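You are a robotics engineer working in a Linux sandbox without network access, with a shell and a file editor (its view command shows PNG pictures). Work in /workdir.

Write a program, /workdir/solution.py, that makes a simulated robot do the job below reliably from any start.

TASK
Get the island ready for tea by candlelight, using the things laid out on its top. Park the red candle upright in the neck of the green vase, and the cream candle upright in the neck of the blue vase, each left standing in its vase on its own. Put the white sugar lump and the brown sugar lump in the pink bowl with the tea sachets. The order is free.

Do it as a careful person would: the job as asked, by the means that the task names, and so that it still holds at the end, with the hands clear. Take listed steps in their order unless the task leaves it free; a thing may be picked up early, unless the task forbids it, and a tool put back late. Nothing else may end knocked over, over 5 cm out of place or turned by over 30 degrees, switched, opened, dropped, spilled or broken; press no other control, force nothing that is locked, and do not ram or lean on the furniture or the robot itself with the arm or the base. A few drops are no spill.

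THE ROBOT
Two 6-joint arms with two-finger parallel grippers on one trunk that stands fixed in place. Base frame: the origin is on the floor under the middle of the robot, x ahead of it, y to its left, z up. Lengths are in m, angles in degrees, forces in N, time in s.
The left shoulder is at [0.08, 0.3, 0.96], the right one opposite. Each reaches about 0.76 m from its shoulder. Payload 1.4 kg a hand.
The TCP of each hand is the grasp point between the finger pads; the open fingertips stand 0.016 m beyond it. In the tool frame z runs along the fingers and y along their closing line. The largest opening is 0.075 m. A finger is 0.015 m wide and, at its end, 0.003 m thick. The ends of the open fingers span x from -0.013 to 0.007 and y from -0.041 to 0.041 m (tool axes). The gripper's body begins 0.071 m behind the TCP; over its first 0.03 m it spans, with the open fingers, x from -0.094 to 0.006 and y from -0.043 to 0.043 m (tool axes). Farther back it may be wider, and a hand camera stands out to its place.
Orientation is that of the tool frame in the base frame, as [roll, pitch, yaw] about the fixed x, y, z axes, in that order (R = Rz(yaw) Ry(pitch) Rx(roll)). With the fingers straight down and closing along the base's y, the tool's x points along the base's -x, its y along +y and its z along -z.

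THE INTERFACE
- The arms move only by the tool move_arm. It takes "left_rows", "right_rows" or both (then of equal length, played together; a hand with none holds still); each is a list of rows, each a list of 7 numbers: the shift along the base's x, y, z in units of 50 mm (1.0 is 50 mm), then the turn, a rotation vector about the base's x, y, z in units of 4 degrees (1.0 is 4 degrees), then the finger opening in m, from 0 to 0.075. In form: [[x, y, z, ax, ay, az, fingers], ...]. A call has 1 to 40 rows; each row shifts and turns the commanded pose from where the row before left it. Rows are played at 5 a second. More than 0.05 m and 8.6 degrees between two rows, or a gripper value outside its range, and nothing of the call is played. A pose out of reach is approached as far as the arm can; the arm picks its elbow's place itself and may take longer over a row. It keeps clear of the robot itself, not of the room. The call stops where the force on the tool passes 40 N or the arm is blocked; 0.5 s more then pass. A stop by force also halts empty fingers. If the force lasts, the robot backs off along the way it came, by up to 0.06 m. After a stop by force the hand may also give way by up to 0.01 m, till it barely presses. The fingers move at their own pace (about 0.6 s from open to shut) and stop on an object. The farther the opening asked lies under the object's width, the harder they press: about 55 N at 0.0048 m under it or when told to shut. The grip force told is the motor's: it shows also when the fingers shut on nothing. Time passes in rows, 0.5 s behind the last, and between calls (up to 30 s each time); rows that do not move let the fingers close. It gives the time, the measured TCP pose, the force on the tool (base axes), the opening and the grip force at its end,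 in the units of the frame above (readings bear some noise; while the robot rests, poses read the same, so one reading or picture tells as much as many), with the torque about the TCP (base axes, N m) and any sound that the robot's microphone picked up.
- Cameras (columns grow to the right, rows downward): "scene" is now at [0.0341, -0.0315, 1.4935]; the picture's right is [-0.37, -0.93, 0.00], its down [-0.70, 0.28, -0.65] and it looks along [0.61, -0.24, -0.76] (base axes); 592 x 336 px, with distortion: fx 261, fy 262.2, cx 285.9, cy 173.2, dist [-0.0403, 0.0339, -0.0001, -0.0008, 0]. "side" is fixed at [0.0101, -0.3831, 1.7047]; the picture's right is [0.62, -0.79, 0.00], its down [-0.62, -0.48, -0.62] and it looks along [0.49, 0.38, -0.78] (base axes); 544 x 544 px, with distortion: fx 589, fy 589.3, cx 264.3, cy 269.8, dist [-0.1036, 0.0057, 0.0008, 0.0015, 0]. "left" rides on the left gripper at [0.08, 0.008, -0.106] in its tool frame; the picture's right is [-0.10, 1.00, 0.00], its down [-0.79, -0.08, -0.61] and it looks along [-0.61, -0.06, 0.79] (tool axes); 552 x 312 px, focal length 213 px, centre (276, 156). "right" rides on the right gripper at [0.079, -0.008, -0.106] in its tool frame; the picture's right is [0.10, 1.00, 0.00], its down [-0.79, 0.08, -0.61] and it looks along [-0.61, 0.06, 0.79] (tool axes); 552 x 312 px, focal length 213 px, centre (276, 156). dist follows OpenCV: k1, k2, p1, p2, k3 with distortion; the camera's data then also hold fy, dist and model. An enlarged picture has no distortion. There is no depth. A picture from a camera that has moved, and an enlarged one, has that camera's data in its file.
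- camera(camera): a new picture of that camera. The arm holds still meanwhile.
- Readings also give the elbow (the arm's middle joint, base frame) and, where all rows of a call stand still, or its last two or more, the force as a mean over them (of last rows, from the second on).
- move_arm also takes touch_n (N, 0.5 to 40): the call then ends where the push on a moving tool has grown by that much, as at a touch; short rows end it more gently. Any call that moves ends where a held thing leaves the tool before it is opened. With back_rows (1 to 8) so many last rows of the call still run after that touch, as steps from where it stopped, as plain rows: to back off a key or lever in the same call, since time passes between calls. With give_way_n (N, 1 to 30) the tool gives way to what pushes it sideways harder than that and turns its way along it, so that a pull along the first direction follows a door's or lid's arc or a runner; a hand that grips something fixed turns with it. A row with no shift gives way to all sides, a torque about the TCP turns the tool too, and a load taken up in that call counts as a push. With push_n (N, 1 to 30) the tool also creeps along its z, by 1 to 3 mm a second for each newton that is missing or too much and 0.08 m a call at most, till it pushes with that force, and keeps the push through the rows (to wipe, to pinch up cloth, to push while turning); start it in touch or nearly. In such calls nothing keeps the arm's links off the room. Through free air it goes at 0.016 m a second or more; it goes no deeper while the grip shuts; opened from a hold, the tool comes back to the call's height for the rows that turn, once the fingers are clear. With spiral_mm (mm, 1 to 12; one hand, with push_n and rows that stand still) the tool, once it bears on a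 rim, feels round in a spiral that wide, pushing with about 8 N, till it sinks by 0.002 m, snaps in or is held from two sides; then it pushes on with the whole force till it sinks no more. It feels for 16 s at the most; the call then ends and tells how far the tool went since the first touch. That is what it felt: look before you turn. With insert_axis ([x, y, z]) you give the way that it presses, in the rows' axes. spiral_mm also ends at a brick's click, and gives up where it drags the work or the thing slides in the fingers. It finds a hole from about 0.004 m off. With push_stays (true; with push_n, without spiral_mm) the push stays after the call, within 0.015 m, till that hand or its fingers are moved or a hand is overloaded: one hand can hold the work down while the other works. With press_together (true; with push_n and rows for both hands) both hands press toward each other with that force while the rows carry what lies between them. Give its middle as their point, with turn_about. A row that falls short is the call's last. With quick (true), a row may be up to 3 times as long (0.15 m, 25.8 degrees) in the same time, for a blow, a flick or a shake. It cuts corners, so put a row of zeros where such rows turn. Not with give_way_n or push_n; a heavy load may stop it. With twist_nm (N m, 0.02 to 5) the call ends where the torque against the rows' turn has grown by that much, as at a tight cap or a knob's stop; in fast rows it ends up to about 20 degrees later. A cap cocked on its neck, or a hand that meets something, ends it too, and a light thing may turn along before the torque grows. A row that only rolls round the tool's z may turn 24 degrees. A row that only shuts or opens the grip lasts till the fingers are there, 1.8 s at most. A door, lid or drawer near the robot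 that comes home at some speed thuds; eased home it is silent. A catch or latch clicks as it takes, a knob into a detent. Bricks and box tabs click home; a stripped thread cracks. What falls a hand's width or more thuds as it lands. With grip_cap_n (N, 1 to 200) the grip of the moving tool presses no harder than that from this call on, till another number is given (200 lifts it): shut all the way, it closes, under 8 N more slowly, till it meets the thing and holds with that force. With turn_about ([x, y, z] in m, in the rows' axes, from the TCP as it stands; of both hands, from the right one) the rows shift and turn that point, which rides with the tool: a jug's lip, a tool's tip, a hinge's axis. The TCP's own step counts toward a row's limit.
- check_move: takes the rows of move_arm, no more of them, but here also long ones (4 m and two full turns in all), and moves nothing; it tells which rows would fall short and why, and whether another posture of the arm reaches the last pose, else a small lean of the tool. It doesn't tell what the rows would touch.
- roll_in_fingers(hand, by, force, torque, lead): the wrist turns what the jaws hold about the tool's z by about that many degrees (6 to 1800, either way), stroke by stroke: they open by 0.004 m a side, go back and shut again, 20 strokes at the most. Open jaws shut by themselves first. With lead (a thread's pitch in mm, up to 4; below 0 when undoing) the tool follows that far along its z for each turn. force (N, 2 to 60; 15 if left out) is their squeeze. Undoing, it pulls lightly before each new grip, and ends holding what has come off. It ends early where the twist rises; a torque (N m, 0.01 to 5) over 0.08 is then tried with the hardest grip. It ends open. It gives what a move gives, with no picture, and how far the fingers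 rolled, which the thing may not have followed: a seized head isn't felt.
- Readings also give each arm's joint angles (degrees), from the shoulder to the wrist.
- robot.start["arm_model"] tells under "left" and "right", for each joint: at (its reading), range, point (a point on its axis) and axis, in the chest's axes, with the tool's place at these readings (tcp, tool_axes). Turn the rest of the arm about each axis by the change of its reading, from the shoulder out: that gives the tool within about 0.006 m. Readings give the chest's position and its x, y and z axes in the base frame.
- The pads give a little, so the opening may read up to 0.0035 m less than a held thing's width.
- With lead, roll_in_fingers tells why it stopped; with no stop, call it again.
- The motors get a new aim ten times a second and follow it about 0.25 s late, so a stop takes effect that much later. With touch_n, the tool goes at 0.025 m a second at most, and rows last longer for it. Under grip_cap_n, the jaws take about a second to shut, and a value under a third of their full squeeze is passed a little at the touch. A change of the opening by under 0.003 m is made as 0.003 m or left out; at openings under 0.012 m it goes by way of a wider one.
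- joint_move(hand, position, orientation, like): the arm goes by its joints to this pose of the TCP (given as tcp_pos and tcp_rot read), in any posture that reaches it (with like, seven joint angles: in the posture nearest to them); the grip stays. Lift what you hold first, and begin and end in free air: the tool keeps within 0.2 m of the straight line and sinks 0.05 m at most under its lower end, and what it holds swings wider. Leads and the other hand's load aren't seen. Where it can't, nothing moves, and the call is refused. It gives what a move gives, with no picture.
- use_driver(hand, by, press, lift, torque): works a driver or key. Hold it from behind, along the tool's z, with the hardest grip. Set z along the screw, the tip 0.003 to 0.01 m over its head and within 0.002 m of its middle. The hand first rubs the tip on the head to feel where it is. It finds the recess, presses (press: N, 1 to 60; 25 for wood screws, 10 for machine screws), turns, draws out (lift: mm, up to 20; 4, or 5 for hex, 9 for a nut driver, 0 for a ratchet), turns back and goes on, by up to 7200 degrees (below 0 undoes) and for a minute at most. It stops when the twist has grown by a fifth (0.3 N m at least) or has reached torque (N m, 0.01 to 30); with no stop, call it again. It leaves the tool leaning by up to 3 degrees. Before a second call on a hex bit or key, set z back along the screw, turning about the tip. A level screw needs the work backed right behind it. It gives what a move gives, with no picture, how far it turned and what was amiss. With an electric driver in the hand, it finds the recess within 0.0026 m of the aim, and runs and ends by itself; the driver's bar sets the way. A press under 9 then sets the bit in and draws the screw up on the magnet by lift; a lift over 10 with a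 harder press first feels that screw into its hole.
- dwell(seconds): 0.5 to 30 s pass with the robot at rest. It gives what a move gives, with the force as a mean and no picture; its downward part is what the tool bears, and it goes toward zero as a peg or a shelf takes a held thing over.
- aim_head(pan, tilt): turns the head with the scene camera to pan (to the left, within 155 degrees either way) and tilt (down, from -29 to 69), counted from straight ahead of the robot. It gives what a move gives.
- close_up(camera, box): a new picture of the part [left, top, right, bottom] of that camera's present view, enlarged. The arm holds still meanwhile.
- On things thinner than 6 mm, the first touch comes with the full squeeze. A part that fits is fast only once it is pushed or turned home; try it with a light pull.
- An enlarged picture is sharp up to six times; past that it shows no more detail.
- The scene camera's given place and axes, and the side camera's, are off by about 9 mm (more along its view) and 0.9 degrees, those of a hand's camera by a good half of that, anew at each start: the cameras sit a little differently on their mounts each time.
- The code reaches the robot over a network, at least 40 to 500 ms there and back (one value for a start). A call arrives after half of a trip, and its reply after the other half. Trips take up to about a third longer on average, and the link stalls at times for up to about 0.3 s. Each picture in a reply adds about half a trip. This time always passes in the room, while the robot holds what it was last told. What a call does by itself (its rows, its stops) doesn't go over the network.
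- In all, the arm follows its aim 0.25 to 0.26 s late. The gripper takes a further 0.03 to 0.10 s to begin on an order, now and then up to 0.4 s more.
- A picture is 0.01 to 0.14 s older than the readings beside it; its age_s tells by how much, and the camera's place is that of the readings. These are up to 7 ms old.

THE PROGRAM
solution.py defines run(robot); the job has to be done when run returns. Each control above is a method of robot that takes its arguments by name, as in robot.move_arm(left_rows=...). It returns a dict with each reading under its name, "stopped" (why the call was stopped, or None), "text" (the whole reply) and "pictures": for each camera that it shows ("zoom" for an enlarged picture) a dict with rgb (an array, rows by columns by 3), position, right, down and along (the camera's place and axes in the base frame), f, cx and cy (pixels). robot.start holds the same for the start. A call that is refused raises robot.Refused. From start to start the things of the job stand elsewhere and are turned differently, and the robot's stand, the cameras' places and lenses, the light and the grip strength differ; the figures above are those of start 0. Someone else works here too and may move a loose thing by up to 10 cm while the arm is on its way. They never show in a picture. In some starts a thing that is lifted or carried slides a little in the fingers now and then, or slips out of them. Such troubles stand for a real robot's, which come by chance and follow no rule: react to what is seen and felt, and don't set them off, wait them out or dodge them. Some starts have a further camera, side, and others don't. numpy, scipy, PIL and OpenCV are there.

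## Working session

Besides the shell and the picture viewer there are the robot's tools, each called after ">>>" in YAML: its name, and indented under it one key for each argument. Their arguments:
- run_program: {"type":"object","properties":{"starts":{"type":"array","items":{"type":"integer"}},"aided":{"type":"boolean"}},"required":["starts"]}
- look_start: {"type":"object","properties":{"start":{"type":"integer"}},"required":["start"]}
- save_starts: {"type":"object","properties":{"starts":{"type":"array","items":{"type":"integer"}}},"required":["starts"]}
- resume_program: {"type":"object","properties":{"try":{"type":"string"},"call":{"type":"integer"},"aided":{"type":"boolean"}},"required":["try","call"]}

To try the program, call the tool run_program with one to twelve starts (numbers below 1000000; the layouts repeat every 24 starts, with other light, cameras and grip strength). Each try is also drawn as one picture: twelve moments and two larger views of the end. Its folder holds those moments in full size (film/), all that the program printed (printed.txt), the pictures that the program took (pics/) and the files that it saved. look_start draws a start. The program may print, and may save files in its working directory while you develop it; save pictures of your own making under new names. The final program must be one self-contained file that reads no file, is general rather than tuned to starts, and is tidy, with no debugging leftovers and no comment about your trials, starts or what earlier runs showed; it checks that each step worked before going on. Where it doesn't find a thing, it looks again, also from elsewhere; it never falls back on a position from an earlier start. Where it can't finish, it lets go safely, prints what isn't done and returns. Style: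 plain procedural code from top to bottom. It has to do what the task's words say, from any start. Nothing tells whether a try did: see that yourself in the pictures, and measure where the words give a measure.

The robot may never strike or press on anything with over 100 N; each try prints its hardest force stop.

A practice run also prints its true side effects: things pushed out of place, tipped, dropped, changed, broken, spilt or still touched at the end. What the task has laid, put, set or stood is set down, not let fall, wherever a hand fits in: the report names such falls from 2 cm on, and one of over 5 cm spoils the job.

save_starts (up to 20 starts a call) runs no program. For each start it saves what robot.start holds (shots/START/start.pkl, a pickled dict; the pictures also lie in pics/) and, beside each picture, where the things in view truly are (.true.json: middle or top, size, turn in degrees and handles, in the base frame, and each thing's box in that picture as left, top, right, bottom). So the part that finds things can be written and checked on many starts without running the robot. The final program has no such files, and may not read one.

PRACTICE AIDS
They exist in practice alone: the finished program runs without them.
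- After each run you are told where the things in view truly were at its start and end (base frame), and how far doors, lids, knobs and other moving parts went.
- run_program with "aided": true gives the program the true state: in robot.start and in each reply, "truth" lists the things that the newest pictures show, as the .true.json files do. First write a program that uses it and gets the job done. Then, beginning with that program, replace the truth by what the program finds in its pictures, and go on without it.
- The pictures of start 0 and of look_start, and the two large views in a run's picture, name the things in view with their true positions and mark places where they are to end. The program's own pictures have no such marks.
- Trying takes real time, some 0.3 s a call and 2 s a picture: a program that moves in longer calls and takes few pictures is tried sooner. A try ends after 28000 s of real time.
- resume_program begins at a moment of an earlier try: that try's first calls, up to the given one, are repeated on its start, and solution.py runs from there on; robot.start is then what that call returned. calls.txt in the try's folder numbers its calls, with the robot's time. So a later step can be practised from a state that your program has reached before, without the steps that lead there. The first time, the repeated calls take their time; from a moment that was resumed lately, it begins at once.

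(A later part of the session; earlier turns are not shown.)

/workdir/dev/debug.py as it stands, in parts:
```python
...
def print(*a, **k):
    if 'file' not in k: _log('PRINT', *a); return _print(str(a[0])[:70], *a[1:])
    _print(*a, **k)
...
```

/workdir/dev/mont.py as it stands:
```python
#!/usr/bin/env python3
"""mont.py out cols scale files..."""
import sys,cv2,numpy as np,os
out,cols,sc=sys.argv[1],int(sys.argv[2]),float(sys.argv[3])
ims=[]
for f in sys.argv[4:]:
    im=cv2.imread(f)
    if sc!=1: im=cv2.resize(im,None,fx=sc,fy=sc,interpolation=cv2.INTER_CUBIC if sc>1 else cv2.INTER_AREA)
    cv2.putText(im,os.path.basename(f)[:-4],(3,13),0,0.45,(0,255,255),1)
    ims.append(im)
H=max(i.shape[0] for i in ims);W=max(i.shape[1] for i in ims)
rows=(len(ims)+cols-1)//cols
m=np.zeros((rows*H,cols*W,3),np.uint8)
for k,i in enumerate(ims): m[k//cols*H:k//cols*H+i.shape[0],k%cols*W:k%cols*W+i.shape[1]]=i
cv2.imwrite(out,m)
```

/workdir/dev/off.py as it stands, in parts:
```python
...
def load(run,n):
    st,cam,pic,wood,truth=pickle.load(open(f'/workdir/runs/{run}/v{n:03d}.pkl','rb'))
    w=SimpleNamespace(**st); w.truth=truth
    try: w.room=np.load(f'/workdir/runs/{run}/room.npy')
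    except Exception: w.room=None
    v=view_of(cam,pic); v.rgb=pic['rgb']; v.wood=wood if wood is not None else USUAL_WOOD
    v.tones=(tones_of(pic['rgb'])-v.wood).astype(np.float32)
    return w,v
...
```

```bash
cd /workdir && ls runs/027_start621/pics | wc -l && ls runs/027_start621/pics | grep png | tr '\n' ' ' | head -c 3500; echo; cut -c1-110 runs/027_start621/calls.txt | sed -n '235,412p'
```

```text
310
000_left.png 000_right.png 000_scene.png 000_side.png 010_scene.png 011_zoom.png 012_zoom.png 013_zoom.png 014_zoom.png 016_scene.png 017_zoom.png 018_zoom.png 019_zoom.png 020_zoom.png 021_zoom.png 022_zoom.png 023_zoom.png 024_zoom.png 025_zoom.png 026_zoom.png 027_zoom.png 028_zoom.png 032_zoom.png 034_zoom.png 039_zoom.png 042_zoom.png 045_zoom.png 048_zoom.png 054_zoom.png 056_zoom.png 060_zoom.png 063_zoom.png 065_zoom.png 068_zoom.png 071_zoom.png 075_zoom.png 076_zoom.png 077_zoom.png 079_zoom.png 082_zoom.png 089_zoom.png 090_zoom.png 091_zoom.png 095_zoom.png 096_zoom.png 105_zoom.png 106_zoom.png 111_zoom.png 112_zoom.png 113_zoom.png 116_zoom.png 123_zoom.png 134_zoom.png 136_zoom.png 137_zoom.png 139_zoom.png 140_zoom.png 150_zoom.png 151_zoom.png 156_zoom.png 157_zoom.png 158_zoom.png 165_zoom.png 171_zoom.png 180_zoom.png 181_zoom.png 185_zoom.png 189_zoom.png 190_zoom.png 191_zoom.png 192_zoom.png 193_zoom.png 194_zoom.png 200_zoom.png 201_zoom.png 208_zoom.png 209_zoom.png 215_zoom.png 216_zoom.png 223_zoom.png 224_zoom.png 236_zoom.png 237_zoom.png 242_zoom.png 243_zoom.png 244_zoom.png 250_zoom.png 256_zoom.png 265_zoom.png 266_zoom.png 268_zoom.png 269_zoom.png 270_zoom.png 271_zoom.png 278_zoom.png 282_zoom.png 283_zoom.png 290_zoom.png 291_zoom.png 292_zoom.png 298_zoom.png 305_zoom.png 313_zoom.png 314_zoom.png 318_zoom.png 321_zoom.png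 322_zoom.png 323_zoom.png 324_zoom.png 325_zoom.png 326_zoom.png 332_zoom.png 333_zoom.png 340_zoom.png 341_zoom.png 347_zoom.png 348_zoom.png 354_zoom.png 355_zoom.png 361_zoom.png 362_zoom.png 364_zoom.png 366_zoom.png 367_zoom.png 368_zoom.png 369_zoom.png 370_zoom.png 371_zoom.png 378_zoom.png 379_zoom.png 385_zoom.png 386_zoom.png 392_zoom.png 393_zoom.png 399_zoom.png 400_zoom.png 406_zoom.png 407_zoom.png 409_zoom.png 411_zoom.png 412_zoom.png 413_zoom.png 414_zoom.png 415_zoom.png 416_zoom.png 422_zoom.png 423_zoom.png 430_zoom.png 431_zoom.png 437_zoom.png 438_zoom.png 444_zoom.png 445_zoom.png 458_zoom.png 459_zoom.png 
235 467.4 s move_arm
236 469.0 s move_arm
237 470.5 s move_arm
238 471.8 s move_arm
239 473.1 s move_arm
240 473.3 s close_up
241 475.4 s move_arm
242 477.3 s move_arm
243 480.0 s move_arm
244 480.2 s close_up
245 480.6 s close_up
246 488.2 s move_arm
247 493.5 s move_arm
248 495.4 s move_arm
249 502.5 s move_arm
250 508.0 s move_arm
251 508.2 s close_up
252 508.7 s close_up
253 509.0 s close_up
254 513.3 s move_arm
255 514.6 s move_arm
256 515.9 s move_arm
257 517.2 s move_arm
258 518.6 s move_arm
259 518.8 s close_up
260 520.8 s move_arm
261 522.1 s move_arm
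262 523.5 s move_arm
263 524.8 s move_arm
264 526.1 s move_arm
265 526.4 s close_up
266 528.2 s move_arm
267 529.5 s move_arm
268 530.9 s move_arm
269 532.2 s move_arm
270 533.5 s move_arm
271 535.6 s move_arm
272 538.8 s move_arm
273 539.0 s close_up
274 539.3 s close_up
275 548.1 s move_arm
276 554.8 s move_arm
277 555.0 s close_up
278 560.8 s move_arm
279 566.1 s move_arm
280 566.3 s close_up
281 566.8 s close_up
282 567.1 s close_up
283 567.4 s close_up
284 569.7 s close_up
285 570.2 s close_up
286 573.3 s move_arm
287 574.6 s move_arm
288 575.9 s move_arm
289 577.2 s move_arm
290 578.8 s move_arm
291 579.0 s close_up
292 579.4 s close_up
293 583.3 s move_arm
294 584.8 s move_arm
295 586.4 s move_arm
296 587.7 s move_arm
297 589.0 s move_arm
298 589.2 s close_up
299 589.6 s close_up
300 593.0 s move_arm
301 594.9 s move_arm
302 596.2 s move_arm
303 597.5 s move_arm
304 598.9 s move_arm
305 599.1 s close_up
306 599.6 s close_up
307 602.5 s move_arm
308 604.0 s move_arm
309 605.5 s move_arm
310 607.0 s move_arm
311 608.5 s move_arm
312 608.8 s close_up
313 609.4 s close_up
314 614.4 s move_arm
315 616.9 s move_arm
316 619.6 s move_arm
317 621.5 s move_arm
318 621.9 s close_up
319 622.2 s close_up
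320 628.3 s move_arm
321 628.5 s close_up
322 633.8 s move_arm
323 634.0 s close_up
324 634.5 s close_up
325 634.8 s close_up
326 635.1 s close_up
327 637.3 s close_up
328 637.7 s close_up
329 643.2 s move_arm
330 644.9 s move_arm
331 646.4 s move_arm
332 647.9 s move_arm
333 649.4 s move_arm
334 649.6 s close_up
335 650.0 s close_up
336 654.2 s move_arm
337 656.1 s move_arm
338 657.6 s move_arm
339 658.9 s move_arm
340 660.2 s move_arm
341 660.4 s close_up
342 660.9 s close_up
343 664.2 s move_arm
344 666.1 s move_arm
345 667.8 s move_arm
346 669.1 s move_arm
347 670.4 s move_arm
348 670.6 s close_up
349 671.1 s close_up
350 674.0 s move_arm
351 675.5 s move_arm
352 677.0 s move_arm
353 678.5 s move_arm
354 680.0 s move_arm
355 680.2 s close_up
356 680.8 s close_up
357 685.7 s move_arm
358 688.6 s move_arm
359 692.0 s move_arm
360 697.3 s move_arm
361 697.5 s close_up
362 697.8 s close_up
363 701.8 s move_arm
364 702.0 s close_up
365 707.7 s move_arm
366 707.9 s close_up
367 708.3 s close_up
368 708.6 s close_up
369 709.0 s close_up
370 711.0 s close_up
371 711.4 s close_up
372 714.1 s move_arm
373 715.6 s move_arm
374 717.0 s move_arm
375 718.4 s move_arm
376 719.7 s move_arm
377 719.9 s close_up
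378 720.2 s close_up
379 724.8 s move_arm
380 726.3 s move_arm
381 727.8 s move_arm
382 729.3 s move_arm
383 730.8 s move_arm
384 731.0 s close_up
385 731.4 s close_up
386 733.9 s move_arm
387 735.4 s move_arm
388 737.5 s move_arm
389 739.4 s move_arm
390 740.7 s move_arm
391 741.0 s close_up
392 741.4 s close_up
393 744.3 s move_arm
394 746.0 s move_arm
395 747.3 s move_arm
396 748.6 s move_arm
397 750.0 s move_arm
398 750.1 s close_up
399 750.6 s close_up
400 753.0 s move_arm
401 754.6 s move_arm
402 756.1 s move_arm
403 757.6 s move_arm
404 759.1 s move_arm
405 761.2 s move_arm
406 764.9 s move_arm
407 771.4 s move_arm
408 776.5 s move_arm
409 782.0 s move_arm
410 787.1 s move_arm
411 787.3 s close_up
412 787.7 s close_up
```

```bash
cd /workdir && grep -n "not where it was" -B25 -A8 main.py | sed -n 1,120p
```

```text
1387-
1388-
1389-def lifted(w, hand):
1390-    """A pose over the tool's present one that keeps the hand and its load clear of the things around."""
1391-    p, R = tool_pose(w, hand)
1392-    places = p + 0.055 * UP + np.vstack([np.zeros(3), 0.02 * heading(np.arange(8) * np.pi / 4)])
1393-    q = solve(hand, places, R)
1394-    return places[np.argmin(shortfall(clearance(w, hand, q), 0.03) + strain(w, hand, q))], R
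1395-
1396-
1397-def pick(w, hand, name, grip):
1398-    """Take a thing from the table.  A rolled grip has one finger low, so the fingers open less for it."""
1399-    def target(height):
1400-        return lambda: above(compose(thing_pose(w, name), grip), height)
1401-
1402-    w.picks[name] += 1
1403-    width = min(spread(w, name), 0.0115 / max(abs(grip[1][2, 1]), 0.1))
1404-    set_fingers(w, hand, width)
1405-    travel(w, hand, solve(hand, *target(0.06)()))
1406-    review(w)
1407-    look(w, hand)
1408-    for height in (0.025, 0.01, 0):
1409-        points = np.vstack([points_of(w, name), points_of(w, hand + " fingers")])
1410-        if not any(name in observe(w, take_picture(w, camera, points), [name])[0] for camera in (hand, "scene")):
1411-            lose(w, name)
1412:            raise Setback(f"the {name} is not where it was")
1413-        if reach_cost(w, hand, name, target(0)()) > 1.7 * AFFORDABLE:
1414-            raise Setback(f"the {name} needs another grip")
1415-        settle(w, hand, target(height), 0.004 if height > 0.02 else 0.002)
1416-    set_fingers(w, hand, 0.0)
1417-    if abs(w.width[hand] - THICKNESS[kind(name)]) > 0.006:
1418-        set_fingers(w, hand, width)
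1419-        lose(w, name)
1420-        raise Setback(f"the fingers missed the {name}")
--
1450-        return lambda: compose(lying(name, spot), raised(name, grip(w, name), height))
1451-
1452-    travel(w, hand, solve(hand, *target(0.045, held_grip)()))
1453-    review(w)
1454-    if kind(name) == "candle":
1455-        check_load(w, hand, name, ["scene"], SWINGS)
1456-    look(w, hand)
1457-    settle(w, hand, target(0.01), 0.003, 0.1)
1458-    look(w, "scene", points_of(w, name))
1459-    settle(w, hand, target(-0.001), 0.003, tries=2)
1460-    let_go(w, hand, name, spread(w, name), above(tool_pose(w, hand), 0.06))
1461-    believe_on_table(w, name, spot, spot[2], 0.006, 4 * DEG)
1462-    if name not in look(w, hand, points_of(w, name)).seen:
1463-        lose(w, name)
1464-
1465-
1466-def put_in_bowl(w, hand, name, way):
1467-    def target(back):
1468-        return lambda: bowl_pose(w, way, own_pose(w, name)[0], back)
1469-
1470-    travel(w, hand, solve(hand, *target(0.05)()), 0.03)
1471-    review(w)
1472-    for back, tolerance in ((0.018, 0.004), (0, 0.0025)):
1473-        if "pink bowl" not in look(w, hand).seen | look(w, "scene", points_of(w, "pink bowl")).seen:
1474-            lose(w, "pink bowl")
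1475:            raise Setback("the pink bowl is not where it was")
1476-        settle(w, hand, target(back), tolerance)
1477-    let_go(w, hand, name, RELEASE, target(0.05)())
1478-
1479-
1480-def stand_in_vase(w, hand, name, way):
1481-    """Lower a candle into its vase, step by step under the eyes of the head and of the other hand."""
1482-    vase, watcher = GOALS[name], OTHER[hand]
1483-
1484-    def target(height):
1485-        return lambda: compose(candle_pose(w, vase, way, height), held_grip(w, name))
1486-
1487-    def watch():
1488-        points = np.vstack([points_of(w, name), points_of(w, vase)])
1489-        seen = look(w, watcher, points).seen | look(w, "scene", points).seen
1490-        if vase not in seen:
1491-            lose(w, vase)
1492:            raise Setback(f"the {vase} is not where it was")
1493-        if name not in seen and points_of(w, name)[:, 2].min() > TABLE + VASE_RIM:
1494-            raise Setback(f"the {name} cannot be seen over its vase")
1495-
1496-    def from_the_side(q, eye):
1497-        across = unit((eye - mouth) * [1, 1, 0]) @ unit((w.head.at - mouth) * [1, 1, 0])
1498-        lowered = arm_gap(w, hand, chain(watcher, q).p, solve(hand, *target(0)()))
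1499-        return 0.5 * across ** 2 + 0.5 * unit(eye - mouth)[:, 2] ** 2 + 4 * shortfall(lowered, 0.12)
1500-
```

```bash
cd /workdir && sed -n 1500,1586p main.py; cd runs/027_start621/pics; for n in 322 323 324 325 326 332 333 340 341 347 348 354 355 361 362 364 366 367 368 369 370 371 378 379 385 386 392 393 399 400 406 407 409 411 412 413 414 415 416 422 423 430 431 437 438 444 445 458 459; do python3 - <<EOF
import json
d=json.load(open("${n}_zoom.json"))
print("$n", [round(v,3) for v in d["position"]], round(d["f"]))
EOF
done
```

```text
    travel(w, hand, solve(hand, *target(HOVER)()))
    review(w)
    mouth = place_of(w, vase) + (VASE_RIM + 0.02) * UP
    travel(w, watcher, viewpoint(w, watcher, mouth, 0.3, from_the_side, (0, -0.25, 1)), 0.06)
    look(w, watcher)
    check_load(w, hand, name, [watcher, "scene"], SWINGS)
    way, cost = plan_vase(w, hand, name, held_grip(w, name))
    if cost > 1.4 * AFFORDABLE:
        raise Setback(f"the {name} has slid in the fingers")
    for height in (VASE_RIM + 0.012, 0.135, 0.09, 0.03, 0):
        watch()
        settle(w, hand, target(height), 0.004, 0.17)
    let_go(w, hand, name, OPEN, leaving(tool_pose(w, hand)))


def deliver(w, hand, name):
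    """Bring a held thing to its goal, or else lay it down."""
    w.deliveries += 1
    if GOALS[name] in w.turned and w.deliveries <= MOST_DELIVERIES:
        if kind(name) == "lump":
            way, cost = plan_bowl(w, hand, own_pose(w, name)[0])
        else:
            way, cost = plan_vase(w, hand, name, held_grip(w, name))
        if cost < 1.4 * AFFORDABLE:
            return (put_in_bowl if kind(name) == "lump" else stand_in_vase)(w, hand, name, way)
    set_down(w, hand, name)


def fetch(w):
    """Pick up the thing that is easiest to bring nearer to its goal, lumps first; tells whether there was one."""
    review(w)
    plans = []
    for name, goal in GOALS.items():
        if name in w.turned and goal in w.turned and name not in w.placed and w.picks[name] < MOST_PICKS:
            later = 0.5 * (kind(name) == "candle")
            plans += [(cost + later, hand, name, grip) for cost, hand, grip in plan_pick(w, name)]
        if any(plan[0] < 0.5 for plan in plans):
            break
    if plans:
        _, hand, name, grip = min(plans, key=lambda plan: plan[0])
        park(w, OTHER[hand])
        pick(w, hand, name, grip)
    return bool(plans)


def advance(w):
    """Take the next step of the job; tells whether there was one."""
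    for name in THINGS:
        if name not in w.turned and name not in w.sought:
            persist(w, 3, find, name)
    for hand in HANDS:
        if load_of(w, hand):
            deliver(w, hand, load_of(w, hand))
            return True
    return fetch(w)


def clear_hand(w, hand):
    """Lay down what a hand still holds and take it away."""
    if load_of(w, hand):
        set_down(w, hand, load_of(w, hand))
    park(w, hand)


def persist(w, most, step, *details):
    """Repeat a step while it meets with a setback or tells that there is more to do, but not for ever."""
    for _ in range(most):
        try:
            back_out(w)
            if not step(w, *details):
                return
        except (Setback, w.robot.Refused) as setback:
            print("setback:", setback)


def run(robot):
    w = new_world(robot)
    persist(w, 4, survey)
    for hand in HANDS:
        persist(w, 3, calibrate, hand)
    persist(w, 60, advance)
    for hand in HANDS:
        persist(w, 5, clear_hand, hand)
    for name, goal in GOALS.items():
        if name not in w.placed:
            print(f"not done: the {name} has not been seen in the {goal}")
322 [0.582, 0.114, 1.194] 287
323 [0.73, -0.231, 1.079] 555
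324 [0.041, 0.025, 1.5] 622
325 [0.73, -0.231, 1.079] 372
326 [0.041, 0.025, 1.5] 573
332 [0.731, -0.23, 1.079] 410
333 [0.041, 0.025, 1.5] 629
340 [0.731, -0.23, 1.079] 446
341 [0.041, 0.026, 1.5] 698
347 [0.731, -0.23, 1.078] 450
348 [0.041, 0.025, 1.5] 706
354 [0.731, -0.23, 1.078] 456
355 [0.04, 0.025, 1.5] 721
361 [0.041, 0.025, 1.5] 888
362 [0.041, 0.025, 1.5] 1053
364 [0.041, 0.025, 1.5] 782
366 [0.721, -0.224, 1.108] 213
367 [0.588, 0.115, 1.184] 288
368 [0.721, -0.224, 1.108] 535
369 [0.041, 0.025, 1.5] 618
370 [0.721, -0.224, 1.108] 382
371 [0.041, 0.025, 1.5] 582
378 [0.72, -0.224, 1.109] 410
379 [0.041, 0.025, 1.5] 623
385 [0.72, -0.224, 1.11] 446
386 [0.041, 0.025, 1.5] 692
392 [0.72, -0.224, 1.11] 450
393 [0.041, 0.025, 1.5] 706
399 [0.72, -0.224, 1.111] 456
400 [0.04, 0.025, 1.5] 718
406 [0.041, 0.025, 1.5] 891
407 [0.041, 0.025, 1.5] 1053
409 [0.041, 0.025, 1.5] 782
411 [0.672, -0.245, 1.076] 213
412 [0.599, 0.104, 1.184] 290
413 [0.672, -0.245, 1.076] 545
414 [0.041, 0.025, 1.5] 612
415 [0.672, -0.245, 1.076] 389
416 [0.041, 0.025, 1.5] 573
422 [0.672, -0.245, 1.077] 419
423 [0.041, 0.025, 1.5] 607
430 [0.672, -0.246, 1.077] 424
431 [0.041, 0.025, 1.5] 616
437 [0.671, -0.246, 1.078] 516
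438 [0.041, 0.025, 1.5] 752
444 [0.671, -0.246, 1.078] 610
445 [0.041, 0.026, 1.5] 886
458 [0.041, 0.025, 1.5] 912
459 [0.041, 0.025, 1.5] 716
```

```bash
cd /workdir/runs/027_start621/pics && python3 /workdir/dev/mont.py /tmp/m621a.png 6 0.42 $(for n in 325 326 332 333 340 341 347 348 354 355 361 362 370 371 378 379 385 386 392 393 399 400 406 407 415 416 422 423 430 431 437 438 444 445 458 459; do echo ${n}_zoom.png; done) && python3 -c "
from PIL import Image; print(Image.open('/tmp/m621a.png').size)"
```

```text
(1494, 846)
```

View /tmp/m621a.png

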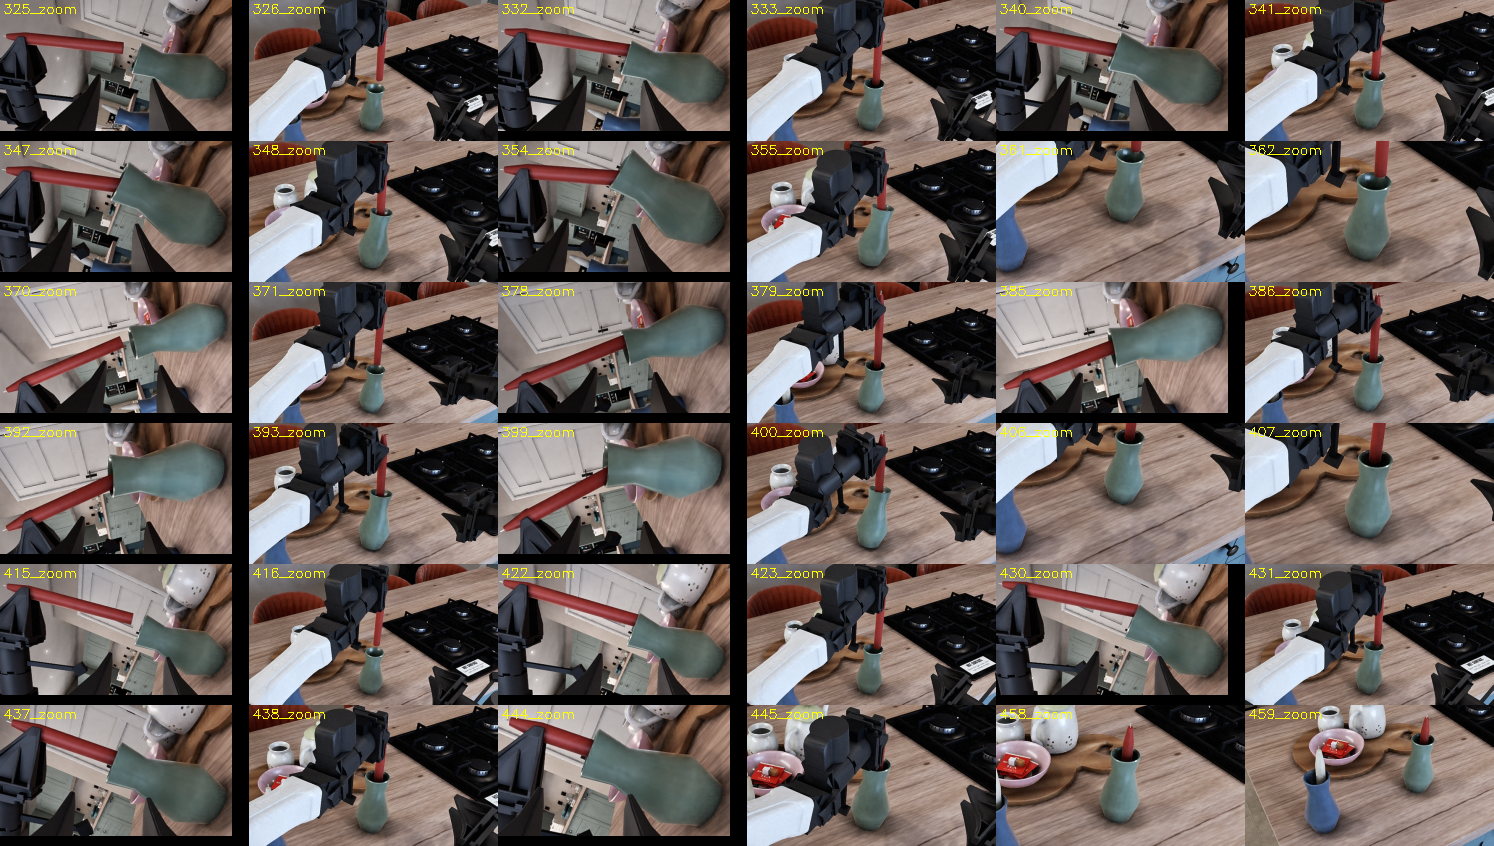

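```bash
cd /workdir/runs/027_start621/pics && python3 /workdir/dev/mont.py /tmp/m621b.png 3 0.9 $(for n in 325 332 340 326 333 341 347 354 361 348 355 362; do echo ${n}_zoom.png; done); cd /workdir; cat dev/build.sh; sed -n 1,80p dev/debug.py
```

```text
#!/bin/sh
cd /workdir && cat main.py dev/debug.py "$@" > solution.py && python3 -c "import ast;ast.parse(open('solution.py').read())" && wc -l main.py


# ================================================================ DEV HOOK (not part of the final program)
import pickle as _pickle, time as _time, traceback as _tb
np.set_printoptions(precision=1, suppress=True, linewidth=200)
_D = SimpleNamespace(log=None, n=0, truth=[], calls=0, t=0, w=None, last=None, pics=[])
def _log(*a):
    if _D.log is None: _D.log = open('log.txt', 'w')
    print(f'[c{_D.calls} t{_D.t:.0f} cpu{_time.process_time():.0f}]', *a, file=_D.log, flush=True)
class _Robot:
    def __init__(s, r): s._r = r; s.start = r.start; s.Refused = r.Refused
    def __getattr__(s, k):
        f = getattr(s._r, k)
        def g(**kw):
            rep = f(**kw); _D.calls += 1; _D.t = rep.get('t', _D.t); _D.last = rep
            if rep.get('truth'): _D.truth = rep['truth']
            if k == 'move_arm':
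                h = 'left' if 'left_rows' in kw else 'right'
                _log('   move', h, len(kw[h + '_rows']), 'q', rep[h + '_joint angles'], 'F', rep[h + '_contact_force'], 'w', rep[h + '_gripper_width'], rep[h + '_finger_force'], (rep['stopped'] or '')[:90], [l for l in rep['text'].splitlines() if 'sound' in l or 'heard' in l or 'reach' in l] or '', {a: rep[a] for a in rep if 'sound' in a or 'heard' in a} or '')
            return rep
        return g
def _truth_of(w, name):
    key = {'vase': 'vase', 'bowl': 'tea bowl', 'candle': 'dinner candle', 'lump': 'brown sugar lump' if name[0] == 'b' else 'sugar lump'}[kind(name)]
    tr = _D.truth['things'] if isinstance(_D.truth, dict) else _D.truth
    c = [t for t in tr if t['name'] == key and 'centre' in t]
    if not c: return None
    p = place_of(w, name)
    return min(c, key=lambda t: np.linalg.norm(np.array(t['centre'][:2]) - p[:2]))
def _err(w, name):
    if kind(name) == 'fingers' or name not in w.turned: return ''
    t = _truth_of(w, name)
    p, R = thing_pose(w, name)
    if t is None: return f'at {p*1000}'
    e = (p - t['centre']) * 1000
    if kind(name) in ('vase', 'bowl'): return f'e{e[:2]}'
    yaw = np.degrees(np.arctan2(R[1, 0], R[0, 0])); m = 90 if kind(name) == 'lump' else 360
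    return f"e{e} yaw{(yaw - t.get('yaw', 0) + m / 2) % m - m / 2:.0f}" + (f" tilt est{np.degrees(np.arcsin(R[2,0])):.1f} true{t.get('tilt')}" if kind(name) == 'candle' and (t.get('tilt') or w.holder[name]) else '')
_take_picture, _view_of = take_picture, view_of
def view_of(camera, picture):
    v = _view_of(camera, picture); v.rgb = picture['rgb']; v.picture = picture; return v
def take_picture(w, camera, points=None, margin=8):
    v = _take_picture(w, camera, points, margin); _D.n += 1; v.n = _D.n
    cv2.imwrite(f'v{v.n:03d}_{camera}.jpg', v.rgb[..., ::-1])
    if _SAVE:
        st = {k: x for k, x in vars(w).items() if k not in ('robot', 'room', 'head')}
        _pickle.dump((st, v.camera, v.picture, w.wood.get(camera), _D.truth), open(f'v{v.n:03d}.pkl', 'wb'))
    return v
def _draw(w, view, good, bad):
    im = view.rgb[..., ::-1].copy()
    for names, col in ((good, (0, 255, 0)), (bad, (255, 0, 255))):
        for name in names:
            if name in w.turned or kind(name) == 'fingers':
                for u in visible_outline(w, view, name, w.x)[1]: im[int(round(u[1])), int(round(u[0]))] = col
    cv2.imwrite(f'v{view.n:03d}_{view.camera}.jpg', im, [cv2.IMWRITE_JPEG_QUALITY, 95])
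_match, _observe, _find_in, _map_table, _route, _new_world = match, observe, find_in, map_table, route, new_world
def match(w, view, names):
    r = _match(w, view, names); _D.q = r[2]; _D.qs.update({k: v for k, v in r[2].items()}); _D.view = view
    if len(names) == 1: _D.tried.append((view.n, round(float(r[2].get(names[0], -1)), 2)))
    return r
_D.qs = {}; _D.tried = []
def observe(w, view, names, *a, **k):
    _D.qs = {}
    seen, missed = _observe(w, view, names, *a, **k)
    if _D.quiet: return seen, missed
    _log(f'v{view.n} {view.camera} f{view.f:.0f}', '; '.join(f"{n} {_D.qs[n]:.2f} {_err(w, n)}" for n in seen), ('MISSED ' + '; '.join(f'{n} {_D.qs.get(n,-1):.2f}' for n in missed)) if missed else '')
    _draw(w, view, seen, missed)
    return seen, missed
def find_in(w, view, name, *a, **k):
    _D.tried = []
    ok = _find_in(w, view, name, *a, **k)
    _log(f'find {name} in v{view.n}', ok, _D.tried, _err(w, name))
    if ok: _draw(w, _D.view, [name], [])
    return ok
def map_table(w):
    _map_table(w); cv2.imwrite('room.png', np.clip(w.room * 1500 + 60 * (w.room > 0), 0, 255).astype(np.uint8)[::-1, ::-1]); np.save('room.npy', w.room)
def route(w, hand, goal, margin):
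    t = _time.process_time(); q = _route(w, hand, goal, margin); c = clearance(w, hand, q)
    _log(f'route {hand} to', np.degrees(goal), 'clear', c[::len(c) // 8] * 1000, f'min {c.min()*1000:.0f} cpu {_time.process_time() - t:.1f}')
    return q
def new_world(robot):
```

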